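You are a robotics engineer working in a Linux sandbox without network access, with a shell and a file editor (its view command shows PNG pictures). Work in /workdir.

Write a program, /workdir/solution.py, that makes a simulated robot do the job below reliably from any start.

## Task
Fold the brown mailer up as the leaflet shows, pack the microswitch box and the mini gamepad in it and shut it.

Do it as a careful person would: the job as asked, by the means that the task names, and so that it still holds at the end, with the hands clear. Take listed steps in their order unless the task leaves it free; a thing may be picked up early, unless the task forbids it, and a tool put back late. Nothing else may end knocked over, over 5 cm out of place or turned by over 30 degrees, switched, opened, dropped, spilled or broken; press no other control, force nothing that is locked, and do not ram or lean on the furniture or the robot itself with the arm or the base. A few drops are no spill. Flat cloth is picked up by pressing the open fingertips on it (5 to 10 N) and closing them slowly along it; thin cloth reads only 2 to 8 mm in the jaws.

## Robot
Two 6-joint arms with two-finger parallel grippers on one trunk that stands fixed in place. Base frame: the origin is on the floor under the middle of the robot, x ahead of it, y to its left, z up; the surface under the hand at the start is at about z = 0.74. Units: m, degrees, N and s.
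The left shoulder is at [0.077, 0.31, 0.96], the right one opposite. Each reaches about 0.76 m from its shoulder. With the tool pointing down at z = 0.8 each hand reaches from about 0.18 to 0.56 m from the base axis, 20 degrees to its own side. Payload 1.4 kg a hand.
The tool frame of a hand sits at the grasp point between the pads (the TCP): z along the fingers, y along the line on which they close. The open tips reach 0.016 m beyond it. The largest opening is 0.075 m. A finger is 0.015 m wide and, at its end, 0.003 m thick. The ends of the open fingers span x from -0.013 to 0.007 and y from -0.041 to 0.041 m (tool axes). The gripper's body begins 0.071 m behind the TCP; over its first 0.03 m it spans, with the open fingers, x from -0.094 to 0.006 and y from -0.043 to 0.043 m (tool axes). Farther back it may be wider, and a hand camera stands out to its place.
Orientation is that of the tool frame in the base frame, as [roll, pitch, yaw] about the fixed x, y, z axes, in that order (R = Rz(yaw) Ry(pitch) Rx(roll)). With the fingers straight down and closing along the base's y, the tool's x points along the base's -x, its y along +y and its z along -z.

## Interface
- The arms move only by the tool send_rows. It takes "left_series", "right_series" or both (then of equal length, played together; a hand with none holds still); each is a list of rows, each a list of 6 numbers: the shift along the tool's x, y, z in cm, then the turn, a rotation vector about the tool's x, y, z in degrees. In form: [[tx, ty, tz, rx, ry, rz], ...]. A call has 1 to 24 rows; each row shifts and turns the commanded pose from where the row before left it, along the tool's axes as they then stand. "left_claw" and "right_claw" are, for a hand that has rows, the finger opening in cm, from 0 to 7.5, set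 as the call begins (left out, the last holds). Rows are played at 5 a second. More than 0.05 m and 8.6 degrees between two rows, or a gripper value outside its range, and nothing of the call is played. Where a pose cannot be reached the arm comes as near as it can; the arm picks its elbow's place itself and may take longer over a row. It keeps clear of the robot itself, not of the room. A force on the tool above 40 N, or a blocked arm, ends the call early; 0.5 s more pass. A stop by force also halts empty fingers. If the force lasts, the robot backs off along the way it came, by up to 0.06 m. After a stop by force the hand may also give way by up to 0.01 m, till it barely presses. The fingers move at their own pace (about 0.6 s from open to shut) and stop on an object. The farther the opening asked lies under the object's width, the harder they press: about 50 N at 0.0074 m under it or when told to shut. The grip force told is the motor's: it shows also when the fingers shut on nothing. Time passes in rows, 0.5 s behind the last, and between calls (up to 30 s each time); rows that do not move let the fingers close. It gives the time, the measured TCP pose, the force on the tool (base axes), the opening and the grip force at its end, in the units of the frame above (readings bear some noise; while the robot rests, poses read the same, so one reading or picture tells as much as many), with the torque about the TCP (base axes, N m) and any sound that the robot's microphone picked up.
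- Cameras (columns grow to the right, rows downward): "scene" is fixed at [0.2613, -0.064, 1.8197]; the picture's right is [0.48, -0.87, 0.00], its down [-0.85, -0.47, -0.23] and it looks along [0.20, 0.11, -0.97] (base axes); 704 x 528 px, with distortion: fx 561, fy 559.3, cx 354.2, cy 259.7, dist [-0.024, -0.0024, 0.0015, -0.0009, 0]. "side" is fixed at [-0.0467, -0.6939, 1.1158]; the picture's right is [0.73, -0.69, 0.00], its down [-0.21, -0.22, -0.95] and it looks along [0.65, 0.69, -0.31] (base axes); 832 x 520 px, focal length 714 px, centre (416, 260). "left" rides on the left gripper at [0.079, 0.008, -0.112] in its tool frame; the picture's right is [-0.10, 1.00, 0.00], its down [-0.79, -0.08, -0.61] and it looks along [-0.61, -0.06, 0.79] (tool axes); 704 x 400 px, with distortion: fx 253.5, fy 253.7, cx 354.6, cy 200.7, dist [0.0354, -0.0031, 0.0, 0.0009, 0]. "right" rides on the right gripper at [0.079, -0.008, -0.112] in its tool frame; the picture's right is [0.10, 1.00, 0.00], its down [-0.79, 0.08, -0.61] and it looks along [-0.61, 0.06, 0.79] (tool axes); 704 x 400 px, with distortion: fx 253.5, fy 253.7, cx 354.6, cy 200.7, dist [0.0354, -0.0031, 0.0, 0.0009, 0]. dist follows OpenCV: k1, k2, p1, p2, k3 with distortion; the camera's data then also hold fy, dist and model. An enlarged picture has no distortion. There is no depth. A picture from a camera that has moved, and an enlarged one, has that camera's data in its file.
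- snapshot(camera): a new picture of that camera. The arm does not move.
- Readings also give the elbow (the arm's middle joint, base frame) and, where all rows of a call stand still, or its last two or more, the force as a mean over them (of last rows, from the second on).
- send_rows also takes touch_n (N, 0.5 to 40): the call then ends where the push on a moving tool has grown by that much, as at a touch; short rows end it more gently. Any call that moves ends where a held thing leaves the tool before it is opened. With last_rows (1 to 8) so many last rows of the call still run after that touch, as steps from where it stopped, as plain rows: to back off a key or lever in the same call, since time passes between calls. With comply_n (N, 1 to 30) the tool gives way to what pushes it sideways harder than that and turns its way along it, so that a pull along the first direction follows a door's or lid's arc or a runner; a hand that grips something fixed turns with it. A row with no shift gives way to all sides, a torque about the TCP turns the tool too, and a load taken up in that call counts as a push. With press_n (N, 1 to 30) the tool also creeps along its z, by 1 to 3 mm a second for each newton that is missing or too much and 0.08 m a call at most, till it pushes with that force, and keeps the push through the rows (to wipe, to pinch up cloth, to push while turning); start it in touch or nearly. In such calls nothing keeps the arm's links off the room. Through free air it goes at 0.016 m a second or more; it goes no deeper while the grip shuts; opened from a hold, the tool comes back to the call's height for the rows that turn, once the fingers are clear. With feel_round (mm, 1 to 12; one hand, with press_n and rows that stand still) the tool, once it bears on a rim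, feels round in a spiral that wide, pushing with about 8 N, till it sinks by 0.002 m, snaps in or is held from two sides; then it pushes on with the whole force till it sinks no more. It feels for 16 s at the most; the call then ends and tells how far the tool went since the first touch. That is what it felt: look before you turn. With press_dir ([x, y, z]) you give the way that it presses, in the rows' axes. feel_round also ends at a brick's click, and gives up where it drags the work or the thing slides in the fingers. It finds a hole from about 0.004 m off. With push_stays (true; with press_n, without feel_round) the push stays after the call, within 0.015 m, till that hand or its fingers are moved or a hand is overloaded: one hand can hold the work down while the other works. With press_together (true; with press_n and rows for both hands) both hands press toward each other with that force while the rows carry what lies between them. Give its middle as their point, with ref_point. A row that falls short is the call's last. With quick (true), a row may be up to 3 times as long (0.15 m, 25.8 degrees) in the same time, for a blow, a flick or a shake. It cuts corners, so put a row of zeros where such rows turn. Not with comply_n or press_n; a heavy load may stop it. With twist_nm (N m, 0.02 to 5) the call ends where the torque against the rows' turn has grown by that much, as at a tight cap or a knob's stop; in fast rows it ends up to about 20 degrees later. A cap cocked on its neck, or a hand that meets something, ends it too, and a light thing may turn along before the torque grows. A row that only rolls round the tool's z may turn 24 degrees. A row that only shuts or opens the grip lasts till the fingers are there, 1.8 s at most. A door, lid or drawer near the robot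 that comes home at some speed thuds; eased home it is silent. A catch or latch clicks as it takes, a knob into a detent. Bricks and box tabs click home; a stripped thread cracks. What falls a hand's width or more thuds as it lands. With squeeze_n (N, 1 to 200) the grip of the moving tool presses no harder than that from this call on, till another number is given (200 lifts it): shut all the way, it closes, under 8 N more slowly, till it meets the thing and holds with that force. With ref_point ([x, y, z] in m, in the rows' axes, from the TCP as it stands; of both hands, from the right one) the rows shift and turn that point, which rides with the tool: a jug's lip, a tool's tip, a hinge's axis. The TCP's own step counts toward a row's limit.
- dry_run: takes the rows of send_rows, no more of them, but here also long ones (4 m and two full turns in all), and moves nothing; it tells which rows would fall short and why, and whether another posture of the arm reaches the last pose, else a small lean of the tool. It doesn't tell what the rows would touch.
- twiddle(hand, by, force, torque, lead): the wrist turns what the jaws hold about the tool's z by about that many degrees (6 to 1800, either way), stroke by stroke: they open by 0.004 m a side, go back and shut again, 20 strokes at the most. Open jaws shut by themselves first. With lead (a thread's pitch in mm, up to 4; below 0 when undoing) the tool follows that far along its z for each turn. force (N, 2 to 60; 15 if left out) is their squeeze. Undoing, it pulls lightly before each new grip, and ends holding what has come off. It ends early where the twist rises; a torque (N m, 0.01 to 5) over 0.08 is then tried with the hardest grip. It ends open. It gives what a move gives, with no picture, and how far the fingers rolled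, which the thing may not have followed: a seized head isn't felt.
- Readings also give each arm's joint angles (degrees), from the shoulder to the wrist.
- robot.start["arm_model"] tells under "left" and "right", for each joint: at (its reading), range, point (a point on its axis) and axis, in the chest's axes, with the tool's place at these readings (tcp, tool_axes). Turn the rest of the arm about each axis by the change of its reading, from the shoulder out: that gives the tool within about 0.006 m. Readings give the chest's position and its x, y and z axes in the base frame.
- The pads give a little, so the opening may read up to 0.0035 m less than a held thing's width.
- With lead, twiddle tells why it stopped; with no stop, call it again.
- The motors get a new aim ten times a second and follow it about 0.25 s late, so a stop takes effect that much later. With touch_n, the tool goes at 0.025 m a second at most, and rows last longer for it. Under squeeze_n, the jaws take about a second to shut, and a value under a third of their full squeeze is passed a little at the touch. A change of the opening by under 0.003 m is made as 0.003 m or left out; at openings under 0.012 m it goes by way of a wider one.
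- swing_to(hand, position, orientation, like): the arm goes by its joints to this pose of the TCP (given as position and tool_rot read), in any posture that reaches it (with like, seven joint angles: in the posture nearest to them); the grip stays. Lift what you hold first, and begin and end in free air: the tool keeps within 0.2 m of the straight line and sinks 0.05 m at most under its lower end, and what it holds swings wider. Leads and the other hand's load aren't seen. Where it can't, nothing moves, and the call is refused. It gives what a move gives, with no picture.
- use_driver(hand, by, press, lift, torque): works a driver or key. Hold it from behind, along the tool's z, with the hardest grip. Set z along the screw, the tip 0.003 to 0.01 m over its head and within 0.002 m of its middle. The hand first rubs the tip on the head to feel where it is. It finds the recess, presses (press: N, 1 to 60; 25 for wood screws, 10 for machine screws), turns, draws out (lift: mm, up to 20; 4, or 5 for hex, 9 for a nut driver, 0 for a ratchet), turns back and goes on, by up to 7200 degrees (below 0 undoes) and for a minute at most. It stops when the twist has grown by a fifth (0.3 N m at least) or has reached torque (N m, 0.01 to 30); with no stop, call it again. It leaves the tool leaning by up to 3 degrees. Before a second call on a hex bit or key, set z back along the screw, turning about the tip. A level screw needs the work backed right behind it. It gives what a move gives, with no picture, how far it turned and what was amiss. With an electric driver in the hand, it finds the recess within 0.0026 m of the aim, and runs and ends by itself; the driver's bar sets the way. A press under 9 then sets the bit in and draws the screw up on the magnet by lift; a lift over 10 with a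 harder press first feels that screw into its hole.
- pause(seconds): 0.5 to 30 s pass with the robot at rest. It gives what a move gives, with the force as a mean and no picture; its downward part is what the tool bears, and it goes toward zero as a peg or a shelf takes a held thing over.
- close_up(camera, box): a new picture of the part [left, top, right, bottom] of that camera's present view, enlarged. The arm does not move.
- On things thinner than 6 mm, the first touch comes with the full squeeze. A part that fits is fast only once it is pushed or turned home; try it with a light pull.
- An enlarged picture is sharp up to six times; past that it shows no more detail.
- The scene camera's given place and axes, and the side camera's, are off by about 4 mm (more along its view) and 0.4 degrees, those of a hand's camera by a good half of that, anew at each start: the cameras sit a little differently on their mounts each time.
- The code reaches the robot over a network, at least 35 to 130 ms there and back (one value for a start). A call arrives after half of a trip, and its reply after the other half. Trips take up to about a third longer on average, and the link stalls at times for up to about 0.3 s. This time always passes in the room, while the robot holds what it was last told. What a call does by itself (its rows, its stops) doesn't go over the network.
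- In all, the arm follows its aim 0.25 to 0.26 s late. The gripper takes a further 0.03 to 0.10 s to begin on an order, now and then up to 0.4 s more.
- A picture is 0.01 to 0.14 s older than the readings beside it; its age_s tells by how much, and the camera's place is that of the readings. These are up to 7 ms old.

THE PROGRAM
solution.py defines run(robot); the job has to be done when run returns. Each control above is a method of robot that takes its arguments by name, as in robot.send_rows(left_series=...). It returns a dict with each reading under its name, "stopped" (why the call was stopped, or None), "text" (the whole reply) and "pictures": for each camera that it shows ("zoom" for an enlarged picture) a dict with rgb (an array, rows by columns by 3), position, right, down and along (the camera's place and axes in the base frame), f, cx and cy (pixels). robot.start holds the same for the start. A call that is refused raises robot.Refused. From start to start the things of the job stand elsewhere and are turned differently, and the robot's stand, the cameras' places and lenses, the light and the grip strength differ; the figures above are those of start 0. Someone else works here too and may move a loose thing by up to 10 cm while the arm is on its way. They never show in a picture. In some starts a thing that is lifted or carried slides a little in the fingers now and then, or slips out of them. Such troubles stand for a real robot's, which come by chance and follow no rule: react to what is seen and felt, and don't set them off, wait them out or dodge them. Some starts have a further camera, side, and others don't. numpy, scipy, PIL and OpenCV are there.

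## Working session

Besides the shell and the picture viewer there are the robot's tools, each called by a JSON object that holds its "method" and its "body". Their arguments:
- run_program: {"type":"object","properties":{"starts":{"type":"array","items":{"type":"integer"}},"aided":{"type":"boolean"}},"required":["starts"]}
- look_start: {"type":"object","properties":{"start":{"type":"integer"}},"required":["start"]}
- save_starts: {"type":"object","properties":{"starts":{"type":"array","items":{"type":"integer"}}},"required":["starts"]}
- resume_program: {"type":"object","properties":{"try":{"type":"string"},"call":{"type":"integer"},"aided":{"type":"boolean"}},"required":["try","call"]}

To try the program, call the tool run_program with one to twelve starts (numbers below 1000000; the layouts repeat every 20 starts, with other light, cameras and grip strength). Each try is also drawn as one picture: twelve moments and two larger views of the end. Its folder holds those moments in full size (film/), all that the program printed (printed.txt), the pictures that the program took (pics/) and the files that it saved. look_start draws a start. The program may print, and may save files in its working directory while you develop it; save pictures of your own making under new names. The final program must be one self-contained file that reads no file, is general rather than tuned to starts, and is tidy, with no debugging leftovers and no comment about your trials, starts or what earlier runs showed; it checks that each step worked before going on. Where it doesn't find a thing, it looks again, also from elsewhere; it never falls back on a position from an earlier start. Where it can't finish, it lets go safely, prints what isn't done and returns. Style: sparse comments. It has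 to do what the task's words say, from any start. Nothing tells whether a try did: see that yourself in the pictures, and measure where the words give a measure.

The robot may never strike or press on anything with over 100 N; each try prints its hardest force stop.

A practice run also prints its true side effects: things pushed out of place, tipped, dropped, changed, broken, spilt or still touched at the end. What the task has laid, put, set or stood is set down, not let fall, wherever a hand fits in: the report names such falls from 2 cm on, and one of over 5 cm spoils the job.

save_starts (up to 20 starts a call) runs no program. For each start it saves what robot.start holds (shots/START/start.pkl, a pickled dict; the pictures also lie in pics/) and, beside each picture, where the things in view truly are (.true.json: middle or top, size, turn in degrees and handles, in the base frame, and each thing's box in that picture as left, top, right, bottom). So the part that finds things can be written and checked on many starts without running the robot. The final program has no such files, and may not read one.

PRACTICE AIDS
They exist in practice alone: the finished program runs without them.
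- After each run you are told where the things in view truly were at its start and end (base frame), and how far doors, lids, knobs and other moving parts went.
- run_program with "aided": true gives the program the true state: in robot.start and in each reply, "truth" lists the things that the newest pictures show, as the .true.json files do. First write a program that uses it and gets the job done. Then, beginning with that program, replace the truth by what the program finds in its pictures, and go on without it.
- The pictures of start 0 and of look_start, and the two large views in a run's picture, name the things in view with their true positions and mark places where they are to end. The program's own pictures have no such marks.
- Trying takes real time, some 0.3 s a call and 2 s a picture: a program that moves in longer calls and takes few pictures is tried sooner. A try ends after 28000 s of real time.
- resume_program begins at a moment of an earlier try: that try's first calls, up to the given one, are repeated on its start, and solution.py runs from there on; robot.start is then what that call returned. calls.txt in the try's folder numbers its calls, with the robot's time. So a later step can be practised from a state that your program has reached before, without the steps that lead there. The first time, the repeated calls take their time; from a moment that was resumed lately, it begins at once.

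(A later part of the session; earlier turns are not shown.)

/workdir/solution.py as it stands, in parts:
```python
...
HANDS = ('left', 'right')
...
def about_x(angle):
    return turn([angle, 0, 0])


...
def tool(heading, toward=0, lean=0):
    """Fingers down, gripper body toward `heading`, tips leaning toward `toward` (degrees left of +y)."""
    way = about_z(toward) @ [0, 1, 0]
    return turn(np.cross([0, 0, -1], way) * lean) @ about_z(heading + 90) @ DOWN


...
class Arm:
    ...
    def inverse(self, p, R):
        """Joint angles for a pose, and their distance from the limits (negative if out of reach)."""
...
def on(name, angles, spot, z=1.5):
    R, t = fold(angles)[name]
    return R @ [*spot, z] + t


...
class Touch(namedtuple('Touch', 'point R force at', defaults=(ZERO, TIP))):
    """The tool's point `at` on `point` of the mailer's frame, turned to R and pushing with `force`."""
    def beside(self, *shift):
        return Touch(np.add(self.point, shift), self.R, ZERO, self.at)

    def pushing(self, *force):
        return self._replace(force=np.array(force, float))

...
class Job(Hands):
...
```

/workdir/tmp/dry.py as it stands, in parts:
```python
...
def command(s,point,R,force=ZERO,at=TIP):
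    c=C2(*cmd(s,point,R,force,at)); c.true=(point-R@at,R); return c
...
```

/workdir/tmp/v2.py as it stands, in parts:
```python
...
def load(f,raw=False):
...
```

```bash
cd /workdir && sed -n 400,730p prog/5_job.py; cat prog/dev.py prog/aided.py prog/x.py mk.py brief.sh show.sh
```

```text
    def put_aside(self, thing, clearance):
        """Move a thing that lies in the hands' way, or hardly within reach, to the nearest handy spot that is free."""
        rig, pose = self.rig, self.find(thing)
        hand = self.sides.setdefault(thing, 'left' if pose[1] > 0 else 'right')
        shoulder = rig.arms[hand].points[0, :2]
        if abs(pose[1]) < clearance or np.linalg.norm(pose[:2] - shoulder) > 495:
            plan = plan_points(0)[..., :2]
            distance = np.linalg.norm(plan - pose[:2], axis=2)
            free = bare_table([rig.picture(name) for name in ('scene', *HANDS)]) | (distance < 75)
            room = cv2.distanceTransform(cv2.medianBlur(free.astype('u1'), 5), cv2.DIST_L2, 3) * CELL
            handy = (-SIDE[hand] * plan[..., 1] > 330) & (abs(np.linalg.norm(plan - shoulder, axis=2) - 350) < 110)
            spot = plan[handy][(distance + 10 * np.maximum(80 - room, 0))[handy].argmin()]
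            R, place = self.pick(thing)
            self.set_down(thing, R, np.array([*spot, place[2]]))
        self.cleared.add(thing)

    def turn_tray(self, yaw):
        if np.any(abs(self.pose - (400, 0, yaw)) > (25, 25, 7)):
            if not self.holder:
                self.held_by('left')
            self.slide((400, 0, yaw))
            self.bear_down(10)
            self.look()

    def pack(self, thing, floor):
        """Turn the tray toward the thing's side, and set the thing down in its middle on what lies `floor` high."""
        rig, hand = self.rig, self.sides[thing]
        s = SIDE[hand]
        self.turn_tray(SQUARE - s * 28)
        if self.holder:
            self.let_go()
        if self.in_tray(thing, floor, self.look()):
            return
        self.put_aside(thing, 0)
        R, place = self.pick(thing)
        spot = Touch((s * 4, 1, floor + place[2] - TABLE), tool(s * 90, 0, 4))
        over = Touch((s * 4, -1, 72), spot.R)
        lifts = [rig.arms[hand].command(place + [0, 0, z], R) for z in (16, 60, 90, 120, 150, 175)]
        try:
            rig.move({hand: lifts[:1]}, 10)
            self.look()
            self.check_grip(thing)
            rig.move({hand: [lift for lift in lifts if lift.margin > 2][-1:]}, 20)
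            self.fly(hand, over.beside(s * 220, -8, 108), over.beside(s * 120, -18, 103))
            self.check_grip(thing)
            self.fly(hand, over.beside(s * 30, -18, 38), over.beside(0, -1, 8))
            self.check_grip(thing)
            self.go(hand, over, step=12, trim=.7)
            self.go(hand, spot.beside(0, 0, 14), step=10)
        except Failed:
            if self.holds(thing):
                rig.settle(hand)
                self.fly(hand, Touch((*self.tip(hand)[:2], 110), spot.R), over.beside(s * 220, -8, 108), step=20)
                self.set_down(thing, R, place)
            raise
        self.go(hand, spot.beside(0, 0, 3), spot.pushing(0, 0, -2), step=5)
        self.go(hand, spot, spot, claw=thing.size[1] + 7)
        self.go(hand, spot.beside(0, 0, 25), over.beside(0, -2, 13), step=12)
        views = [rig.picture(hand)]
        self.fly(hand, over.beside(s * 40, -18, 28), over.beside(s * 130, -28, 28))
        rig.grip(hand, 35, squeeze_n=200)
        self.rest(hand)
        self.in_tray(thing, floor, views + self.look())

    def in_tray(self, thing, floor, cams):
        for cam in cams:
            score, pose = spot_thing(cam, thing, floor)
            x, y, _ = (placed(pose, ZERO) - placed(self.pose, ZERO)) @ about_z(self.pose[2])
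            log('   packed?',cam.name,'%.2f %.0f %.0f'%(score,x,y))
            if score > .35 and abs(x) < 45 and abs(y) < 28:
                self.packed.add(thing)
        return thing in self.packed

    def fold_wing(self, hand):
        s, name = SIDE[hand], f'{hand} wing'
        table = ((0, -30, 60, 58), (45, -30, 60, 58), (90, -15, 40, 52), (125, 0, 20, 55), (160, 0, 20, 60))

        def touch(angle, share):
            heading, toward, lean = blend(table, angle)
            return contact(name, {'back': 90, name: angle}, (s * (WING_X + 36), 170),
                           tool(s * heading, s * toward, lean), 75 * share)

        self.fold_flap(hand, name, touch, 178, ((70, -30, 20), (35, 2, 5)), ((30, 0, 10), (60, -50, 10)), linger=8)

    def lower_lid(self):
        """Lead the lid down by its tuck until the wings are inside; it springs back to a slope."""
        if self.holder:
            self.let_go()
            self.look('lid')
        start, R = self.angle('lid'), tool(90, 90, 25)

        def held(lid, force=0, spot=(25, 236)):
            return Touch(on('tuck', {'back': 90, 'lid': lid}, spot), about_x(lid) @ R).pushing(0, 0, -force)

        def under_jaw(lid, width):
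            Q = about_x(48) @ R
            return Touch(on('tuck', {'back': 90, 'lid': lid}, (25, 236), 0), Q, np.array([0, 0, -2]), jaw(Q, width, REAR))

        first = held(start)
        self.fly('right', first.beside(120, -30, 10), first.beside(70, -5, 45), held(start, 0, (45, 280)), claw=36)
        self.fly('right', first, step=15)
        self.pinch('right')
        self.go('right', *[held(lid, 3) for lid in np.linspace(start, 48, 7)])
        for lid, width in ((50, 12), (54, 22), (60, 32)):
            self.go('right', *[under_jaw(lid, width)] * 2, step=12, claw=width)
        self.go('right', under_jaw(70, 32), under_jaw(82, 32))
        self.go('right', under_jaw(66, 32), under_jaw(50, 32), step=12)
        clear = under_jaw(50, 32).beside(*(-48 * under_jaw(50, 32).R[:, 2]))
        self.fly('right', clear, clear.beside(80, 0, 10), step=15)
        self.angles['lid'] = 46
        self.rest('right')
        self.look('lid', 'tuck')

    def backstop(self, force=0):
        return Touch(np.array([0, 56, 46]), about_x(-18) @ tool(-90, -90, 46)).pushing(0, -force, -.3 * force)

    def against_backstop(self, touches, step=8, trim=0):
        """The right hand works on the tuck, touch by touch if trimmed, while the left holds against it."""
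        for way in [[touch] for touch in touches] if trim else [touches]:
            self.together({'right': way, 'left': [self.backstop(max(0, .8 * touch.force[1])) for touch in way]}, step, trim)

    def set_backstop(self):
        stop = self.backstop()
        self.fly('left', stop.beside(-130, 20, 70), stop.beside(-20, 18, 15), stop.beside(0, 10, 0), claw=0)
        self.go('left', stop, step=5)

    def clear_backstop(self):
        stop = self.backstop()
        self.fly('left', stop.beside(0, 14, 0), stop.beside(-40, 18, 20), stop.beside(-140, 15, 80), step=20)
        self.rest('left')

    @staticmethod
    def tuck_face(lid, tuck, moment=0, reach=42):
        R = about_x(np.interp(lid + tuck, (90, 170), (20, 35))) @ tool(90, 90, 38)
        return contact('tuck', {'back': 90, 'lid': lid, 'tuck': tuck}, (-3, LID_END + reach), R, moment)

    @staticmethod
    def tuck_edge(lid, tuck, lean=0, force=0):
        point, R = on('tuck', {'back': 90, 'lid': lid, 'tuck': tuck}, (0, TUCK_END)), about_x(lean) @ tool(90, 90, 38)
        return Touch(point, R, force * unit([0, BACK, 62] - point), jaw(R, 12.5, REAR, -9, -6))

    def bend_tuck(self):
        """Start the tuck's crease over the edge of the front wall."""
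        face = self.tuck_face
        first = face(self.angle('lid') - 4, self.angle('tuck'))
        self.set_backstop()
        self.fly('right', first.beside(60, -20, 30), first.beside(0, 0, 8), claw=0)
        self.against_backstop([face(60, 0, 30), face(75, 0, 50), face(87, 3, 60)], 12)
        self.against_backstop([face(86, 20, 250), face(86, 40, 300), face(86, 50, 300)])
        self.against_backstop([face(80, 35), face(65, 28), face(52, 24)], 12)
        self.fly('right', face(52, 24).beside(0, -30, 8))
        self.leave_tuck(lid=54, tuck=22)

    def leave_tuck(self, **expected):
        self.rest('right')
        self.clear_backstop()
        self.angles.update(expected)
        self.look('lid', 'tuck')

    def crease_tuck(self):
        """Push the tuck's free edge toward the lid's hinge, which folds it without shutting the lid."""
        lid, tuck, edge = self.angle('lid'), self.angle('tuck'), self.tuck_edge
        first = edge(lid, tuck)
        self.set_backstop()
        self.fly('right', first.beside(60, -25, 20), first.beside(0, -15, 0), claw=0)
        self.against_backstop([edge(np.interp(a, (tuck, 100), (lid, 47)), a, np.interp(a, (50, 120), (-3, 10)),
                                    np.interp(a - tuck, (0, 12, 25, 90), (1, 5, 7, 5)))
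                               for a in (tuck + 2, 35, 46, 57, 68, 78, 88, 97, 106, 114) if a > tuck], trim=.6)
        self.bias.update(dict.fromkeys(HANDS, ZERO))
        self.against_backstop([edge(47, 95, 5, 1.5), edge(50, 62, 5)])
        self.fly('right', edge(50, 62, 5).beside(0, -14, 0), edge(50, 62, 5).beside(60, -25, 20))
        self.leave_tuck(lid=49, tuck=60)

    def shut(self):
        """With the jaws open, one fingertip keeps the tuck folded in while the other presses the lid down."""
        lid, tuck, width, R = self.angle('lid'), self.angle('tuck'), 41, about_x(20) @ tool(90, 90, 28)
        near, far = jaw(R, width, FRONT, 5), jaw(R, width, REAR, 5)

        def on_tuck(lid, angle, reach=32):
            angles = {'back': 90, 'lid': lid, 'tuck': angle}
            force = fold(angles)['tuck'][0][:, 2] * 2.2 * max(0, angle - tuck) / reach
            return Touch(on('tuck', angles, (0, LID_END + reach), 0), R, force, near)

        def on_both(lid, angle):
            Q, t = fold({'back': 90, 'lid': lid})['lid']
            reaches = np.arange(20., 46)
            touches = [on_tuck(lid, angle, reach) for reach in reaches]
            touch = min(touches, key=lambda touch: abs((touch.point + R @ (far - near) - t) @ Q[:, 2]))
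            return touch.pushing(*touch.force + Q[:, 2] * (lid - 48) / 8)

        def on_lid(lid, force):
            return Touch(on('lid', {'back': 90, 'lid': lid}, (0, 186), 0), R, np.array([0, 0, -force]), far)

        first = on_tuck(lid, tuck)
        self.set_backstop()
        self.fly('right', first.beside(80, -10, 45), first.beside(0, 0, 25), claw=width)
        self.go('right', first.beside(0, -3, 8), trim=.8)
        self.against_backstop([on_tuck(*state) for state in np.linspace((lid, tuck + 5), (52, 108), 4)]
                              + [on_both(*state) for state in ((54, 112), (58, 112), (62, 111), (66, 108), (70, 104))], trim=.6)
        self.bias.update(dict.fromkeys(HANDS, ZERO))
        self.together({'right': [on_lid(*row) for row in ((72, 3), (78, 3), (84, 4), (90, 6), (90, 12))],
                       'left': [self.backstop().beside(0, 6, 0)]}, 6)
        self.fly('right', on_lid(90, 0), on_lid(90, 0).beside(20, -10, 70), on_lid(90, 0).beside(140, -10, 90), step=15)
        self.leave_tuck(lid=88, tuck=90)

    def press_lid(self):
        top = Touch((0, -34, 61), tool(90, 90, 22))
        self.fly('right', top.beside(70, 0, 70), top.beside(0, 0, 36), claw=0)
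        self.go('right', top.pushing(0, 0, -3), top.pushing(0, 0, -13), step=5)
        self.rig.wait(4)
        self.fly('right', top, top.beside(0, 0, 40), top.beside(120, -10, 90), step=15)
        self.rest('right')
        self.angles.update(lid=91, tuck=89)
        self.look('lid')

    def lay_square(self):
        """Bring the flat blank square before the robot, on the table and just far enough off to get at its front edge."""
        def handy(pose, spare):
            way = FRONT_EDGE.beside(0, -2, 40), FRONT_EDGE.pushing(0, 0, -3), under_edge(6).beside(0, -8, 0)
            return pose[0] - spare > self.edge + 125 and self.rig.can(
                'right', *[self.command('right', touch, np.subtract(pose, (spare, 0, 0))) for touch in way])

        def square():
            return np.all(abs(self.pose - (x + 5, 0, SQUARE)) < (15, 20, 6)) and handy(self.pose, 2)

        if self.angle('base') < 14:
            self.rig.grip('right', 30)
            x = next((x for x in range(326, 460, 3) if handy((x, 0, SQUARE), 6)), 460)
            self.insist(square, self.drag, (x, 0, SQUARE), tries=6)

    def prepare(self):
        if self.pose is None:
            self.survey()
        self.look()
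        self.edge = table_edge([self.rig.picture(name) for name in ('scene', *HANDS)], self.pose)
        for thing in (SWITCH, PAD):
            self.insist(lambda: thing in self.cleared, self.put_aside, thing, 305)

    def raise_walls(self):
        if self.angle('front') < 40:
            self.bring('base', 18, self.tip_base, cycle((7, 6, 9, 8, 5, 10)), tries=6)
            self.bring('base', 75, self.crease_back)
            self.bring('front', 40, self.stand_walls, also=('base', 'back'))
        if self.angle('back') < 45:
            raise Failed('the back wall did not rise')
        self.held_by('left')
        self.slide((420, 0, SQUARE))
        self.bear_down(13)
        self.look('back')

    def fold_ears(self):
        for hand in HANDS[::-1]:
            self.bring(f'{hand} back ear', 80, self.fold_back_ear, hand)
            self.bring(f'{hand} front ear', 80, self.fold_front_ear, hand)

    def roll_side(self, hand):
        if self.angle(f'{OTHER[hand]} outer') > 78:
            self.held_by(OTHER[hand])
        else:
            self.insist(lambda: self.holder == OTHER[hand], self.pinch_ears, OTHER[hand], hinges=('front', 'back'))
        self.roll(hand)
        self.seat(hand)

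    def roll_sides(self):
        for hand in HANDS[::-1]:
            self.bring(f'{hand} outer', 78, self.roll_side, hand)
        self.angles.update(front=89.5, back=89.5)

    def pack_both(self):
        for thing, floor in ((SWITCH, 3), (PAD, 20)):
            self.insist(lambda: thing in self.packed, self.pack, thing, floor, tries=4)

    def fold_wings(self):
        self.turn_tray(SQUARE)
        for hand in HANDS[::-1]:
            self.bring(f'{hand} wing', 84, self.fold_wing, hand)

    def tuck_in(self):
        if self.angle('lid') < 72:
            if self.angle('tuck') < 12:
                self.bend_tuck()
            self.crease_tuck()
            if self.angle('tuck') > 42:
                self.shut()
        if self.angle('lid') >= 72:
            self.press_lid()

    def close(self):
        self.bring('lid', 28, self.lower_lid)
        self.bring('lid', 85, self.tuck_in, also=('tuck',), tries=4)
        self.station(HANDS)

    def carry_out(self, stage):
        """Do a stage; after a mishap, go once more through what is left of it."""
        try:
            stage(self)
        except Failed:
            if self.pose is not None:
                self.back_off()
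                self.look()
            stage(self)

    def give_up(self):
        with suppress(Failed):
            if self.pose is not None:
                self.back_off()
            if self.holder:
                self.let_go()


STAGES = {'finding the things': Job.prepare, 'raising the front and back walls': Job.raise_walls,
          'folding in the ears': Job.fold_ears, 'rolling the side walls': Job.roll_sides, 'packing': Job.pack_both,
          'folding the wings': Job.fold_wings, 'shutting the lid': Job.close}


def run(robot):
    job = Job(robot)
    for k, stage in enumerate(STAGES.values()):
        try:
            job.carry_out(stage)
        except Failed as reason:
            job.give_up()
            print(f'Stopped, as {reason}. Not done: {", ".join(list(STAGES)[k:])}.')
            return
    print('The mailer is folded, packed and shut.')
import pickle,base64,traceback,sys
np.set_printoptions(precision=1, suppress=True, linewidth=200)
LOG=open('log.txt','w')
def log(*a): print(*a,file=LOG,flush=True)
def short(n):
    n=n[13:].replace('lid wing','wing').replace('wall top','top').replace(' wall','').replace(' flap','')
    return n
def abbr(n): return ''.join(w[0] for w in n.split()).upper() if ' ' in n else n
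class Spy:
    def __init__(s,robot,n): s.r=robot; s.start=robot.start; s.n=n; s.Refused=robot.Refused; s.T={}; s.said={}; s.note(robot.start)
    def note(s,r):
        s.fresh={t['name']:t for t in r.get('truth',[])}; s.T.update(s.fresh)
        x=[l for l in r['text'].split('\n') if not l.startswith(('t:','left_','right_','chest','left joints allow','right joints allow','stops so far'))]
        if not r.get('pictures') and x: log('   >>',' / '.join(x)[:300])
    def __getattr__(s,k):
        def call(**a):
            r=getattr(s.r,k)(**a); s.n+=1
            if k!='dry_run': s.note(r)
            return r
        return call
    def angles(s):
        a={short(n):t['now'] for n,t in s.T.items() if 'now' in t}; m=s.T.get('brown mailer')
        if m and m['tilt']>2 and a.get('front',0)<60: a['base']=m['tilt']; a['back']=a.get('back',0)-m['tilt']
        else: a['base']=0
        return a
    def pose(s):
        m=s.T['brown mailer']; yaw=m['yaw']; c=1e3*np.array(m['centre'][:2])
        if m['tilt']>2:
            b=s.T['brown mailer back wall']; yaw=bearing(b['axis']) if 'brown mailer back wall' in s.fresh else yaw
            return np.array([*(c-polar(yaw+90)*51.5*(1-np.cos(np.radians(m['tilt'])))),yaw])
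        P=[(t['pivot'],PANELS[short(n)].pivot) for n,t in s.fresh.items() if 'now' in t and PANELS[short(n)].parent in('base',None)]
        if len(P)>=3:
            a=np.array([complex(*p[0][:2]) for p in P]); b=np.array([complex(*p[1][:2]) for p in P]); y=np.degrees(np.angle(np.sum((a-a.mean())*np.conj(b-b.mean()))))
            yaw=np.clip(y,yaw-.5,yaw+.5)
        return np.array([*c,yaw])
    def show(s,full=False):
        if 'brown mailer' not in s.T: return ''
        a={k:round(v) for k,v in s.angles().items()}; d={k:v for k,v in a.items() if abs(v-s.said.get(k,0))>=2 or full and v}; s.said.update(d); p=s.pose()
        t=' |%.0f %.0f %.0f'%tuple(p) if full or np.abs(p-s.said.get('p',0)).max()>2.5 else ''
        if t: s.said['p']=p
        return ' '.join('%s=%d'%(abbr(k),v) for k,v in sorted(d.items()))+t
def save(job,tag):
    rig=job.rig
    st=dict(T=rig.robot.T,n=rig.robot.n,aim={h:tuple(a) for h,a in rig.aim.items()},err={h:rig.arms[h].error for h in HANDS},scene_error=rig.scene_error,scene=dict(rig.scene.__dict__,rgb=0),white=rig.table_colours,
            job={k:(tuple(v) if isinstance(v,Touch) else {tuple(t):h for t,h in v.items()} if k=='sides' else {tuple(t) for t in v} if k in('cleared','packed') else v) for k,v in job.__dict__.items() if k!='rig'})
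    pickle.dump(st,open(f'ck_{rig.robot.n}.pkl','wb')); log('==',rig.robot.n,tag,'t%.0f'%rig.last['t'],rig.robot.show())
def begin(robot):
    st=pickle.loads(base64.b64decode(STATE)) if STATE else None
    spy=Spy(robot,st['n'] if st else 0)
    if st: spy.start=dict(spy.start,pictures={'scene':dict(rgb=np.zeros((4,4,3),'u1'),position=ZERO,right=ZERO,down=ZERO,along=ZERO,f=1,cx=0,cy=0)})
    job=Job(spy); rig=job.rig
    if st:
        spy.T={**st['T'],**spy.T}; rig.aim={h:Command(*a) for h,a in st['aim'].items()}; rig.scene_error=st['scene_error']; job.__dict__.update(st['job']); rig.scene.__dict__.update(st['scene']); rig.table_colours=st['white']
        if job.hold: job.hold=Touch(*job.hold)
        for h in HANDS: rig.arms[h].error=st['err'][h]
        if job.holder and len(job.anchor)==2: job.attach(job.holder,job.hold.R)
    return job
_together=Hands.together
def together(self,ways,*a,**k):
    _together(self,ways,*a,**k); f=sys._getframe(1)
    while f.f_code.co_name in('go','fly','against_backstop','bear_down'): f=f.f_back
    out=[]
    for h,w in ways.items():
        e=w[-1].point-self.tip(h,w[-1].at)
        out.append('%s(%d %d %d)e(%d %d %d)F(%d %d %d)w%.0f'%(h[0],*np.round(w[-1].point),*np.round(e),*np.round(-about_z(self.pose[2]).T@self.rig.last[h+'_ft_force']),self.rig.width(h)))
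    log(' ',f.f_code.co_name,*out,self.rig.robot.show())
Hands.together=together
def record(job,cams,tag,**more):
    spy=job.rig.robot; D=[dict(c.__dict__,brown=0,light=0,yellow=0,blue=0,card=0,dark=0,rgb=cv2.imencode('.jpg',c.rgb,[1,97])[1]) for c in cams]
    pickle.dump(dict(cams=D,tag=tag,prior=(job.pose,dict(job.angles)),true=(spy.pose() if spy.T else None,spy.angles()),T=spy.T,shift=getattr(job,'shift',0),holder=job.holder,**more),open(f'look_{spy.n:03d}.pkl','wb'))
def see(job,cam='side',p=(0,0,60),size=400):
    c=job.side; u=c.project(placed(job.pose,p)); h=np.array([1.6,1])*size*c.focal[0]/c.depth(placed(job.pose,p))/3.2
    job.rig.robot.close_up(camera='side',box=[int(v) for v in (*np.maximum(u-h,0),*np.minimum(u+h,c.size))])
ab=lambda n:abbr(n)
def measure_logged(self,cams,pose,angles,spreads,loaded):
    spy=self.rig.robot; q,p,a=measure(cams,pose,angles,spreads,loaded); tag=sys._getframe(2).f_code.co_name
    record(self,cams,tag,hinges=[h for h,v in spreads.items() if v>5],spreads=spreads,loaded=loaded,white=self.rig.table_colours,got=(q,p,a))
    t=''
    if spy.T:
        if not hasattr(self,'shift'): self.shift=p-spy.pose(); log('shift',self.shift)
        e=p-spy.pose()-self.shift; ta=spy.angles(); bad=np.any(abs(e)>(5,5,2.5)) or any(abs(a[h]-ta.get(h,0))>(2 if h=='back' else 5 if h in('lid','base','front') else 9) for h in spreads)
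        t='e(%d %d %d) '%tuple(np.round(e))+' '.join('%s/%.0f'%(ab(h),ta.get(h,0)) for h in spreads)
    log('VIS!' if t and bad else '  see',spy.n,tag,'(%d %d %d)'%tuple(np.round(p)),*['%s=%.0f'%(ab(h),a[h]) for h in spreads],'q%.2f'%q,t)
    return q,p,a
Hands.measure=measure_logged
_insist=Hands.insist
def insist(self,done,step,*a,**k):
    n=self.rig.robot.n; count=[0]
    def counted(*a): count[0]+=1; return step(*a)
    _insist(self,done,counted,*a,**k)
    if count[0]: save(self,step.__name__+('' if count[0]==1 else '*%d'%count[0]))
    if step.__name__==UNTIL and count[0]: raise KeyboardInterrupt
Hands.insist=insist
def steps(job): return [(f.__name__,lambda f=f:job.carry_out(f)) for f in STAGES.values()]
def run(robot):
    job=begin(robot)
    S=steps(job)
    try:
        for k in range(getattr(job,'k',0),len(S)):
            job.k=k; S[k][1](); job.k=k+1; save(job,S[k][0].upper())
            if k==0: log('edge',job.edge,1e3*job.rig.robot.T['mailer leaflet']['centre'][0]-592 if 'mailer leaflet' in job.rig.robot.T else '')
            if S[k][0]==UNTIL: break
    except KeyboardInterrupt: pass
    except Exception: log('ERR',repr(sys.exc_info()[1]),[(f.name,f.lineno) for f in traceback.extract_tb(sys.exc_info()[2])][1:])
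    log('end',job.rig.robot.show(True))
_cal=calibrate
def calibrate(rig,views,pose):
    D=[dict(c.__dict__,brown=0,light=0,yellow=0,blue=0,card=0,dark=0,rgb=cv2.imencode('.jpg',c.rgb,[1,97])[1]) for c in views]
    pickle.dump(dict(cams=D,pose=pose,true=rig.robot.pose(),white=rig.table_colours,model=rig.robot.start['arm_model'],chest=rig.robot.start['chest position']),open('survey.pkl','wb'))
    return _cal(rig,views,pose)
def steps(job): return [('survey',job.survey)]
import sys,glob,base64,pickle,subprocess,os
# mk.py extra[,extra..]|- [run call] [until=step]   -> solution.py
A=[a for a in sys.argv[1:] if '=' not in a]; O=dict(a.split('=') for a in sys.argv[1:] if '=' in a); st=''
if len(A)>1:
    d=glob.glob('runs/%03d_start%s'%(int(A[1].split(':')[0]),(A[1]+':*').split(':')[1]))[0]; st=base64.b64encode(open(f'{d}/ck_{A[2]}.pkl','rb').read()).decode(); print(os.path.basename(d),'call',A[2])
s='\n\n'.join(open(f).read() for f in sorted(glob.glob('prog/[1-9]_*.py')))
if A[0]!='-': s+='\n\n'+''.join(open(f'prog/{n}.py').read() for n in ['dev']+A[0].split(','))+f'\nUNTIL={O.get("until")!r}\nSTATE="{st}"\n'
open('solution.py','w').write(s)
subprocess.run(['python3','-c',"import runpy; runpy.run_path('/workdir/solution.py')"],cwd='/tmp')
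# brief.sh n: only the unusual lines of the last n runs
for d in $(ls -d runs/* | tail -${1:-1}); do echo "## $d"; grep -E '^(VIS|MISHAP|ERR|end|shift|edge)|\*[0-9]|>> [^h]|pinch_ears \(.*front' $d/log.txt | cut -c1-200 | sed -E "s/^== //; s/\('counted', [0-9]+\), //; s/the commanded pose is now the measured one//; s/ hand out of reach, approached as far as the arm can//" | head -${2:-14} | tr '\n' ';'; echo; done
# show.sh [-v] [n]: logs of the last n runs
v=0; [ "$1" = -v ] && { v=1; shift; }
for d in $(ls -d runs/* | tail -${1:-1}); do echo "## $d"; if [ $v = 1 ]; then cut -c1-150 $d/log.txt; else grep -E '^[^ ]|>>' $d/log.txt | cut -c1-260 | sed -E 's/^== //' | tr '\n' ';'; echo; fi; done
```

```bash
cd /workdir && for s in 67 68 74 72; do echo "### $s"; awk '/ROLL_SIDES/{f=1} /PACK_BOTH/{print; f=0} f' runs/093_start$s/log.txt | cut -c1-230 | grep -v '^  pack \|^  let_go\|^  hold_front' ; done
```

```text
### 67
== 267 ROLL_SIDES t413 
  turn_tray r(43 -52 35)e(0 1 -1)F(3 0 -11)w2  |406 -6 -119
  see 272 turn_tray (403 -6 -119) q0.26 e(-1 0 0) 
  see 279 pack (405 -7 -119) q0.31 e(1 0 0) 
   packed? scene 0.61 231 251
   packed? left 0.00 684 27
   packed? right 0.00 684 27
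  see 291 pack (405 -7 -119) q0.30 e(1 0 0) 
  see 306 pack (407 -7 -119) q0.30 e(2 0 0) 
   packed? right 0.35 5 -3
   packed? scene 0.50 5 0
   packed? left 0.00 684 31
   packed? right 0.07 -30 1
== 306 pack t468 
  see 312 hold_front (408 -9 -119) q0.26 e(2 -1 0) 
== 312 hold_front t477 
  turn_tray l(-43 -50 35)e(0 1 -1)F(0 1 -12)w2  |414 8 -61
  see 317 turn_tray (412 7 -61) q0.26 e(-1 -1 0) 
  see 324 pack (413 8 -60) q0.31 e(1 -1 0) 
   packed? scene 0.76 -273 184
   packed? left 0.00 392 -581
   packed? right 0.06 -215 124
MISHAP the fingers came down on the mini gamepad [('counted', 1785), ('pack', 1404), ('pick', 1345)]
  back_off r(204 -183 173)e(3 0 4)F(0 0 2)w47 
  back_off r(254 -183 198)e(1 -1 0)F(3 2 1)w47 
  back_off l(-282 184 61)e(0 3 5)F(2 3 2)w75 
  back_off l(-332 184 86)e(-1 -2 3)F(-1 -6 1)w75 
  see 349 insist (413 8 -61) q0.32 e(1 -1 0) 
  see 352 pack (413 8 -61) q0.32 e(1 -1 0) 
   packed? scene 0.77 -230 150
   packed? left 0.00 393 -581
   packed? right 0.04 -191 130
  see 364 pack (412 8 -60) q0.32 e(1 0 0) 
  see 379 pack (413 8 -60) q0.31 e(1 0 0) 
   packed? left 0.78 -3 -1
   packed? scene 0.80 -1 -2
   packed? left 0.04 -0 -17
   packed? right 0.29 -41 2
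== 379 pack*2 t556 
== 379 PACK_BOTH t556 
### 68
== 271 ROLL_SIDES t412 
  turn_tray r(42 -51 38)e(-1 0 -1)F(0 1 -9)w3  |411 -8 -119
  see 276 turn_tray (410 -10 -119) q0.23 e(-1 -1 0) 
  see 283 pack (411 -10 -119) q0.33 e(0 0 0) 
   packed? scene 0.00 684 26
   packed? left 0.11 307 159
   packed? right 0.00 684 26
MISHAP the microswitch box is not in the hand [('counted', 1785), ('pack', 1404), ('pick', 1348)]
  back_off r(266 182 50)e(-3 2 4)F(3 -5 3)w12 
  back_off r(316 182 75)e(1 -3 2)F(4 -7 2)w12 
  see 309 insist (411 -10 -119) q0.33 e(0 -1 0) 
  see 312 pack (411 -10 -119) q0.33 e(0 -1 0) 
   packed? scene 0.17 348 179
   packed? left 0.43 357 173
   packed? right 0.00 684 25
  see 332 pack (411 -10 -119) q0.34 e(0 0 0) 
  see 347 pack (412 -11 -119) q0.33 e(2 -1 0) 
   packed? right 0.43 1 -2
   packed? scene 0.55 3 -3
   packed? left 0.23 1 -4
   packed? right 0.11 -12 -0
== 347 pack*2 t511 
  see 353 hold_front (417 -13 -119) q0.28 e(1 -2 0) 
== 353 hold_front t524 
  turn_tray l(-39 -54 37)e(0 0 -1)F(0 1 -11)w2  |406 1 -62
  see 358 turn_tray (407 0 -62) q0.25 e(1 0 0) 
  see 365 pack (408 0 -62) q0.35 e(1 0 0) 
   packed? scene 0.00 401 -564
   packed? left 0.00 401 -564
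   packed? right 0.02 -262 134
  see 381 pack (407 0 -62) q0.36 e(0 0 0) 
  see 396 pack (407 0 -62) q0.36 e(0 -1 0) 
   packed? left 0.81 -5 -1
   packed? scene 0.80 -6 2
   packed? left 0.08 25 -20
   packed? right 0.70 -4 1
== 396 pack t579 
== 396 PACK_BOTH t579 
### 74
== 274 ROLL_SIDES t429 
  turn_tray r(40 -53 36)e(-1 1 -1)F(-2 1 -10)w3  |411 -6 -119
  see 279 turn_tray (410 -6 -120) q0.23 e(1 1 0) 
  see 286 pack (411 -7 -119) q0.32 e(2 1 0) 
   packed? scene 0.25 343 105
   packed? left 0.40 323 108
   packed? right 0.00 686 30
MISHAP the fingers came down on the microswitch box [('counted', 1785), ('pack', 1404), ('pick', 1345)]
  back_off r(338 114 59)e(0 2 2)F(0 -1 2)w75 
  back_off r(388 114 84)e(0 1 2)F(3 -1 4)w75 
  see 310 insist (410 -8 -119) q0.33 e(2 0 0) 
  see 313 pack (410 -7 -119) q0.33 e(2 1 0) 
   packed? scene 0.10 261 117
   packed? left 0.50 249 113
   packed? right 0.00 686 31
  see 327 pack (410 -8 -119) q0.33 e(2 0 0) 
  see 342 pack (412 -8 -120) q0.30 e(3 0 0) 
   packed? right 0.54 1 -4
   packed? scene 0.62 5 -2
   packed? left 0.00 686 30
   packed? right 0.07 8 -2
== 342 pack*2 t524 
  see 348 hold_front (415 -11 -120) q0.27 e(3 -1 0) 
== 348 hold_front t533 
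  turn_tray l(-40 -54 36)e(0 0 -2)F(0 1 -11)w3  |406 3 -62
  see 353 turn_tray (407 2 -62) q0.24 e(2 0 0) 
  see 360 pack (406 2 -62) q0.32 e(4 0 0) 
   packed? scene 0.43 -320 272
   packed? left 0.00 409 -560
   packed? right 0.26 -227 96
  see 376 pack (406 2 -62) q0.35 e(3 0 0) 
  see 391 pack (406 2 -62) q0.34 e(2 0 0) 
   packed? left 0.84 -1 -2
   packed? scene 0.80 -1 -2
   packed? left 0.14 26 -27
   packed? right 0.68 2 -1
== 391 pack t591 
== 391 PACK_BOTH t591 
### 72
== 339 ROLL_SIDES t508 
  turn_tray r(42 -51 36)e(0 0 0)F(3 -1 -11)w3  |410 -8 -118
  see 344 turn_tray (408 -8 -119) q0.26 e(-1 -1 -1) 
  see 351 pack (409 -8 -119) q0.34 e(1 0 0) 
   packed? scene 0.22 221 233
   packed? left 0.00 685 22
   packed? right 0.00 685 22
  see 367 pack (408 -8 -119) q0.40 e(1 0 0) 
  see 382 pack (409 -8 -119) q0.35 e(2 0 0) 
   packed? right 0.38 4 -4
   packed? scene 0.63 3 -2
   packed? left 0.25 0 -1
   packed? right 0.12 -8 1
== 382 pack t565 
  see 388 hold_front (410 -9 -119) q0.26 e(1 0 0) 
== 388 hold_front t578 
  turn_tray l(-40 -52 36)e(0 0 0)F(3 1 -9)w2  |406 0 -62
  see 393 turn_tray (405 1 -62) q0.27 e(1 0 0) 
  see 400 pack (407 0 -62) q0.33 e(1 0 0) 
   packed? scene 0.00 407 -560
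   packed? left 0.00 407 -560
   packed? right 0.00 407 -560
  see 418 pack (407 0 -62) q0.37 e(1 0 0) 
   >> left hand out of reach, approached as far as the arm can: row 3 (row 3: joint 6 at its end (1 is at the shoulder); short by 0.006 m and 3.0 degrees)
   >> left hand out of reach, approached as far as the arm can: row 1 (row 1: joint 6 at its end (1 is at the shoulder); short by 0.002 m and 3.0 degrees)
MISHAP an arm was stopped on its way [('counted', 1785), ('pack', 1422), ('fly', 849)]
   >> heard: thud
   >> left hand out of reach, approached as far as the arm can: row 1 (row 1: joint 6 at its end (1 is at the shoulder); short by 0.006 m and 4.0 degrees)
  see 432 insist (407 0 -62) q0.36 e(1 0 0) 
  see 435 pack (407 0 -62) q0.36 e(1 0 0) 
   packed? scene 0.28 -339 240
   packed? left 0.74 -334 246
   packed? right 0.00 407 -560
   >> left hand out of reach, approached as far as the arm can: row 1 (row 1: joint 6 at its end (1 is at the shoulder); short by 0.001 m and 3.0 degrees)
MISHAP an arm was stopped on its way [('counted', 1785), ('pack', 1404), ('pick', 1334)]
  back_off r(200 -163 172)e(1 0 2)F(1 0 2)w75 
  back_off r(250 -163 197)e(2 0 -2)F(3 0 0)w75 
   >> left hand out of reach, approached as far as the arm can: row 1 (row 1: joint 6 at its end (1 is at the shoulder); short by 0.006 m and 4.0 degrees)
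  see 453 insist (407 0 -62) q0.36 e(1 0 0) 
  see 456 pack (407 0 -62) q0.36 e(1 0 0) 
   packed? scene 0.28 -338 237
   packed? left 0.73 -334 246
   packed? right 0.00 407 -560
  see 468 pack (407 0 -62) q0.37 e(1 0 0) 
  see 483 pack (407 0 -62) q0.34 e(1 0 0) 
   packed? left 0.79 -3 -2
   packed? scene 0.80 -5 -1
   packed? left 0.13 25 -26
   packed? right 0.36 4 -1
== 483 pack*3 t690 
== 483 PACK_BOTH t690 
```

```bash
cd /workdir && ls runs/093_start67 | head -100 | tr '\n' ' '; echo; cat runs/093_start67/printed.txt | head; sed -n 1,5p runs/093_start67/calls.txt; ls runs/093_start67/film; ls runs/093_start67/pics | wc -l
```

```text
calls.txt ck_106.pkl ck_114.pkl ck_119.pkl ck_130.pkl ck_141.pkl ck_151.pkl ck_162.pkl ck_173.pkl ck_199.pkl ck_228.pkl ck_238.pkl ck_26.pkl ck_267.pkl ck_27.pkl ck_306.pkl ck_312.pkl ck_379.pkl ck_385.pkl ck_403.pkl ck_413.pkl ck_426.pkl ck_447.pkl ck_48.pkl ck_510.pkl ck_511.pkl ck_70.pkl ck_90.pkl film film.png log.txt look_022.pkl look_036.pkl look_041.pkl look_047.pkl look_059.pkl look_070.pkl look_078.pkl look_084.pkl look_090.pkl look_106.pkl look_114.pkl look_119.pkl look_130.pkl look_141.pkl look_151.pkl look_162.pkl look_173.pkl look_182.pkl look_195.pkl look_208.pkl look_228.pkl look_238.pkl look_247.pkl look_267.pkl look_272.pkl look_279.pkl look_291.pkl look_306.pkl look_312.pkl look_317.pkl look_324.pkl look_349.pkl look_352.pkl look_364.pkl look_379.pkl look_385.pkl look_390.pkl look_403.pkl look_413.pkl look_426.pkl look_433.pkl look_447.pkl look_460.pkl look_481.pkl look_502.pkl look_510.pkl pics printed.txt solution.py 
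1 2.0 s send_rows
2 2.1 s snapshot
3 2.8 s close_up
4 4.6 s send_rows
5 4.6 s snapshot
00_0s.png
01_23s.png
02_60s.png
03_97s.png
04_143s.png
05_205s.png
06_328s.png
07_434s.png
08_523s.png
09_581s.png
10_682s.png
11_779s.png
340
```

```bash
cd /workdir && tail -25 runs/093_start73/log.txt | cut -c1-220; cat tmp/dry.py | head -80; python3 - <<'E'
import pickle,numpy as np
s=pickle.load(open('shots/0/start.pkl','rb')) if __import__('os').path.exists('shots/0/start.pkl') else None
print(s['arm_model']['right']['range'],s['arm_model']['left']['range'],s['arm_model']['right']['axis'],s['arm_model']['right']['tool_axes'],s['arm_model']['left']['axis'])
E
```

```text
  fold_flap l(-44 49 124)e(-4 -1 -8)F(3 4 1)w0 LW=168 lid=-6
  fold_flap l(-44 49 124)e(-3 -6 -11)F(4 5 -2)w0 LW=172
  fold_flap l(-93 16 120)e(-1 2 0)F(-1 1 -4)w0 LW=103
  fold_flap l(-153 -34 130)e(-2 -2 0)F(-1 -6 3)w0 lid=-2
  see 400 fold_flap (405 1 -89) LW=103 q0.16 e(3 0 0) LW/103
== 400 fold_wing t612 
== 400 FOLD_WINGS t612 
  let_go r(37 -54 37)e(0 1 0)F(3 -4 0)w3  |402 2 -89
  let_go r(147 -74 122)e(1 -1 0)F(2 -4 3)w30 
  see 407 lower_lid (402 3 -89) lid=-1 q0.34 e(1 0 0) lid/-1
MISHAP the right hand cannot reach its place [('counted', 1785), ('lower_lid', 1469), ('fly', 849)]
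  see 416 insist (403 3 -89) lid=-1 q0.34 e(2 0 0) lid/-1
MISHAP the right hand cannot reach its place [('counted', 1785), ('lower_lid', 1469), ('fly', 849)]
  see 425 insist (403 3 -89) lid=-1 q0.34 e(2 0 0) lid/-1
MISHAP the right hand cannot reach its place [('counted', 1785), ('lower_lid', 1469), ('fly', 849)]
  see 434 insist (403 3 -89) lid=-1 q0.34 e(2 0 0) lid/-1
  see 443 carry_out (402 3 -89) q0.34 e(1 0 0) 
MISHAP the right hand cannot reach its place [('counted', 1785), ('lower_lid', 1469), ('fly', 849)]
  see 452 insist (402 3 -89) lid=-1 q0.34 e(2 0 0) lid/-1
MISHAP the right hand cannot reach its place [('counted', 1785), ('lower_lid', 1469), ('fly', 849)]
  see 461 insist (402 3 -89) lid=-1 q0.35 e(2 0 0) lid/-1
MISHAP the right hand cannot reach its place [('counted', 1785), ('lower_lid', 1469), ('fly', 849)]
  see 470 insist (402 3 -89) lid=-1 q0.35 e(2 0 0) lid/-1
ERR Failed('the right hand cannot reach its place') [('<lambda>', 1790), ('carry_out', 1670), ('close', 1658), ('bring', 968), ('insist', 1786), ('insist', 965)]
end back=89 front=90 LBE=90 LFE=90 LI=100 LO=90 LT=79 LW=103 lid=-1 RBE=89 RFE=89 RI=98 RO=90 RT=81 RW=102 |402 2 -89
# offline run of solution.py (aided build) with an ideal robot. usage: dry.py [edge=250] [from=step] [to=step]
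import sys,os,pickle,traceback
os.chdir('/tmp'); O=dict(a.split('=') for a in sys.argv[1:])
exec(compile(open('/workdir/solution.py').read(),'solution.py','exec'))
from scipy.spatial import cKDTree
log=lambda *a:None; st=pickle.load(open('/workdir/shots/7/start.pkl','rb'))
def seg(a,b,r):
    a,b=np.array(a,float),np.array(b,float); n=int(np.linalg.norm(b-a)/max(4,r*.5))+2
    return np.c_[np.linspace(a,b,n),np.full(n,r)]
def cloud(arm,tcp,R,w):
    F=FINGER[::3]; F=np.r_[F+[0,w/2,0],(F+[0,w/2,0])*[1,-1,1]]
    P={'finger':np.c_[F,np.zeros(len(F))],'body':np.array([(x,y,z,0) for x in np.linspace(-94,6,10) for y in np.linspace(-1,1,9)*max(40,w/2+23) for z in (-62,-80)]),
       'motor':seg((-44,0,-100),(-44,0,-175),30),'cam':np.r_[seg((-15,0,-105),(70,0,-118),9),[[85,0,-118,24]]]}
    P={k:np.c_[v[:,:3]@R.T+tcp,v[:,3]] for k,v in P.items()}
    q,m=arm.inverse(tcp,R); _,_,pts,ax=arm.forward(q); c=tcp+R@[-44,0,-166]; out=ax[4]*np.sign(ax[4]@(pts[4]-c))
    P['j5']=np.r_[seg(c+out*40,c+out*70,34),seg(c+out*60,pts[3]+out*30,28)]; P['j4']=seg(pts[3]-ax[3]*20,pts[3]+ax[3]*20,36); P['fore']=seg(pts[3],pts[2],38)
    return P,m
GRID={}
for n,p in PANELS.items():
    P=p.outline; g=np.stack(np.meshgrid(np.arange(P[:,0].min(),P[:,0].max(),4),np.arange(P[:,1].min(),P[:,1].max(),4)),-1).reshape(-1,2)
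    g=g[[cv2.pointPolygonTest(P,(float(a),float(b)),False)>=0 for a,b in g]]; GRID[n]=np.r_[np.c_[g,np.full(len(g),1.5)],RIM[OWNER==list(PANELS).index(n)][::2]+[0,0,1.5]]
class Fake:
    start=dict(st,truth=[],text=''); Refused=Exception; n=0
    T={'mailer leaflet':{'centre':[(float(O.get('edge',250))+592)/1e3]}}
    def show(s,*a): return ''
    def __getattr__(s,k): return lambda **a:dict(Fake.start,pictures={},stopped=None)
class C2(Command): pass
cmd=Arm.command
def command(s,point,R,force=ZERO,at=TIP):
    c=C2(*cmd(s,point,R,force,at)); c.true=(point-R@at,R); return c
Arm.command=command
TRUE={}; W={'left':0,'right':0}; OUT={}; ON=[False]; LAST=[None]
def names(): return [(f.name,f.lineno) for f in traceback.extract_stack() if f.filename=='solution.py']
def warn(key,v):
    k=('/'.join(f'{n}:{l}' for n,l in names() if n not in('together','go','fly','<lambda>','<listcomp>','against_backstop','insist','bring',*[f.__name__ for f in STAGES.values()])),key); OUT[k]=min(OUT.get(k,1e9),v)
def move(s,ways,step=0,swing=0,claws=None,**o):
    W.update(claws or {}); free=any(n in('fly','rest','station') for n,_ in names())
    if ON[0] and free:
        T=fold(job.angles); K={n:cKDTree(placed(job.pose,X@T[n][0].T+T[n][1])) for n,X in GRID.items()}
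    for i in range(max(map(len,ways.values()))):
        old=dict(TRUE)
        for h,w in ways.items():
            x=w[min(i,len(w)-1)]; s.aim[h]=x
            if hasattr(x,'true'): TRUE[h]=x.true
            if x.margin<5 and ON[0]: warn(f'{h[0]} p{i} margin',x.margin)
        if len(TRUE)==2 and len(old)==2 and ON[0]:
            C={h:cloud(s.arms[h],*s.aim[h][:2],W[h])[0] for h in TRUE}
            best=min(((np.linalg.norm(a[:,None,:3]-b[None,:,:3],axis=2)-a[:,None,3]-b[None,:,3]).min(),k,l) for k,a in C['left'].items() for l,b in C['right'].items() for a,b in [(a[::5] if len(a)>200 else a,b[::5] if len(b)>200 else b)])
            if best[0]<30: warn('CMD arms %s-%s'%best[1:],best[0])
            for u in ((.25,.5,.75,1) if free else (1,)):
                C={}
                for h in TRUE:
                    p=old[h][0]+u*(TRUE[h][0]-old[h][0]); R=old[h][1]@turn(u*turn_of(old[h][1].T@TRUE[h][1])); C[h],m=cloud(s.arms[h],p,R,W[h])
                    if h not in ways: continue
                    if m<2 and u<1: warn(f'{h[0]} p{i} via',m)
                    for k,v in C[h].items():
                        if k!='finger' and (v[:,2]-v[:,3]).min()<TABLE+10: warn(f'{h[0]} {k} table',(v[:,2]-v[:,3]).min()-TABLE)
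                        d=np.hypot(np.maximum(v[:,0]-150,0),np.maximum(v[:,2]-TABLE-175,0))-v[:,3]
                        if d.min()<5: warn(f'{h[0]} {k} chest',d.min())
                        if free and (k!='finger' or u in(.25,.5,.75)):
                            for n,t in K.items():
                                d=(t.query(v[:,:3],distance_upper_bound=60)[0]-v[:,3]).min()-1.5
                                if d<(8 if k!='finger' else 3): warn(f'{h[0]} p{i} {k}-{abbr(n)}',d)
                best=min(((np.linalg.norm(a[:,None,:3]-b[None,:,:3],axis=2)-a[:,None,3]-b[None,:,3]).min(),k,l) for k,a in C['left'].items() for l,b in C['right'].items() for a,b in [(a[::5] if len(a)>200 else a,b[::5] if len(b)>200 else b)])
                if best[0]<15: warn('arms %s-%s'%best[1:],best[0])
Rig.move=move; Rig.can=lambda s,h,*c:c[0].position[0]>222; Rig.settle=lambda s,h:0; Rig.pose=lambda s,h:TRUE.get(h,s.aim[h][:2]); Rig.width=lambda s,h:W[h]
def look(s,*a):
    if s.holder: s.attach(s.holder,s.hold.R)
    if sys._getframe(1).f_code.co_name in('pinch_ears','fold_flap') and a!=('front','back') and not s.angle('right outer'): s.angles.update(back=81)
    return [Fake]
Hands.look=look; Hands.pinch=lambda s,h:W.update({h:3}); Hands.together=_together; Hands.insist=_insist; Job.holds=lambda *a:1; Job.in_tray=lambda s,t,f,c:len(c)>1 and not s.packed.add(t)
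Hands.find=lambda s,t:np.array((420,-340,20.) if t is SWITCH else (420,340,100.)); Rig.picture=lambda *a:Fake; Fake.name=0
spot_thing=lambda c,t,floor=0:(1,np.array([*job.pose]) if floor else job.find(t))
_seat=Job.seat
job=Job(Fake()); job.pose=np.array([380,0,-85.]); job.edge=float(O.get('edge',250)); job.sides={SWITCH:'right',PAD:'left'}; job.station(HANDS); job.rig.clicks=0
_go=Hands.go
def go(s,*a,**k):
    if sys._getframe(1).f_code.co_name=='seat': s.rig.clicks+=1
    return _go(s,*a,**k)
Hands.go=go
[[-148.0, 173.0], [-88.0, 118.0], [0.0, 0.0], [2.0, 175.0], [-88.0, 88.0], [2.0, 178.0], [-118.0, 118.0]] [[-148.0, 173.0], [-88.0, 118.0], [0.0, 0.0], [2.0, 175.0], [-88.0, 88.0], [2.0, 178.0], [-118.0, 118.0]] [[0.0, 0.0, 1.0], [-0.3464, 0.9381, 0.0], [0.0, 0.0, 0.0], [-0.3464, 0.9381, 0.0], [-0.3464, 0.9381, 0.0], [-0.9381, -0.3464, -0.0014], [-0.0002, 0.0046, -1.0]] [[-1.0, 0.0013, 0.0002], [0.0013, 1.0, 0.0046], [-0.0002, 0.0046, -1.0]] [[0.0, 0.0, -1.0], [-0.4933, 0.8698, 0.0], [0.0, 0.0, 0.0], [-0.4933, 0.8698, 0.0], [-0.4933, 0.8698, 0.0], [0.8698, 0.4933, 0.0119], [-0.0013, -0.0219, 0.9998]]
```

```bash
cd /workdir && sed -n 80,120p tmp/dry.py; cat > tmp/r5.py <<'E'
import os,pickle
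os.chdir('/tmp')
exec(compile(open('/workdir/solution.py').read(),'solution.py','exec'))
st=pickle.load(open('/workdir/shots/7/start.pkl','rb'))
class F: start=st
job=Job(F)
ck=pickle.load(open('/workdir/runs/093_start73/ck_400.pkl','rb'))
for err in (0,1):
  for h in HANDS: job.rig.arms[h].error=ck['err'][h]*err
  print(job.rig.arms['right'].error)
  for x in (390,402,420):
    job.pose=np.array([x,2,-89.]); R=tool(90,90,25)
    def held(lid, force=0, spot=(25, 236)):
        return Touch(on('tuck', {'back': 90, 'lid': lid}, spot), about_x(lid) @ R).pushing(0, 0, -force)
    first=held(-1)
    for t in (first.beside(120, -30, 10), first.beside(70, -5, 45), held(-1, 0, (45, 280)),first):
        c=job.command('right',t); print(x,t.point,'%.1f'%c.margin,job.rig.arms['right'].inverse(*c[:2])[0])
E
python3 tmp/r5.py
```

```text
Hands.go=go
for name,f in steps(job)[1:]:
    ON[0]=ON[0] or name==O.get('from','raise_walls'); f()
    for (a,b),v in OUT.items(): print(a,b,'%.0f'%v)
    OUT.clear()
    if name==O.get('to'): break
[ 0.  0. -0. -0.  0. -0.  0.  0.  0. -0.  0. -0. -0.  0.  0.  0. -0.  0.]
390 [145.   23.7 196. ] 21.4 [ 18.5  21.9  84.5  66.6  65.9 -70.8]
390 [ 95.   48.7 231. ] 11.2 [ 24.   31.9  61.8  76.8  66.7 -64.9]
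390 [ 45.   54.5 230. ] 9.2 [ 29.6  39.4  49.9  78.8  67.7 -58.9]
390 [ 25.   53.7 186. ] 20.1 [ 31.8  39.7  59.6  67.9  68.2 -56.5]
402 [145.   23.7 196. ] 20.1 [ 17.9  24.6  80.6  67.9  65.8 -71.4]
402 [ 95.   48.7 231. ] 8.9 [ 23.3  35.3  56.3  79.1  66.6 -65.6]
402 [ 45.   54.5 230. ] 5.8 [ 28.8  43.6  42.6  82.2  67.6 -59.7]
402 [ 25.   53.7 186. ] 17.5 [ 31.   43.   54.   70.5  68.  -57.3]
420 [145.   23.7 196. ] 17.7 [ 17.1  28.9  74.3  70.3  65.8 -72.3]
420 [ 95.   48.7 231. ] 4.5 [ 22.4  41.2  46.4  83.5  66.5 -66.6]
420 [ 45.   54.5 230. ] -17.7 [ 27.8  53.4  24.3  87.7  67.4 -60.8]
420 [ 25.   53.7 186. ] 12.4 [ 29.9  49.1  43.2  75.6  67.8 -58.5]
[  0.3   0.4  -0.2  -2.5   1.4  -0.7   0.4   1.    1.9  -0.2   0.   -0.  -12.7   0.3   0.1   0.2  -0.5   0.2]
390 [145.   23.7 196. ] 17.5 [ 17.4  25.   80.5  70.5  64.5 -70.7]
390 [ 95.   48.7 231. ] 6.2 [ 22.7  35.8  56.1  81.8  65.2 -64.9]
390 [ 45.   54.5 230. ] 3.1 [ 28.2  44.1  42.2  84.9  66.1 -59. ]
390 [ 25.   53.7 186. ] 14.8 [ 30.4  43.5  53.7  73.2  66.5 -56.7]
402 [145.   23.7 196. ] 15.9 [ 16.8  27.8  76.4  72.1  64.4 -71.3]
402 [ 95.   48.7 231. ] 3.4 [ 22.1  39.6  49.7  84.6  65.1 -65.6]
402 [ 45.   54.5 230. ] -1.9 [ 27.5  49.9  31.8  88.   66.  -59.8]
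402 [ 25.   53.7 186. ] 11.5 [ 29.7  47.4  46.8  76.5  66.4 -57.5]
420 [145.   23.7 196. ] 13.2 [ 16.1  32.3  69.6  74.8  64.4 -72.1]
420 [ 95.   48.7 231. ] -2.4 [ 21.3  46.8  37.   88.   65.  -66.5]
420 [ 45.   54.5 230. ] -56.3 [ 26.5  50.   32.5  87.   65.8 -60.8]
420 [ 25.   53.7 186. ] 4.4 [ 28.7  55.1  32.5  83.5  66.2 -58.6]
```

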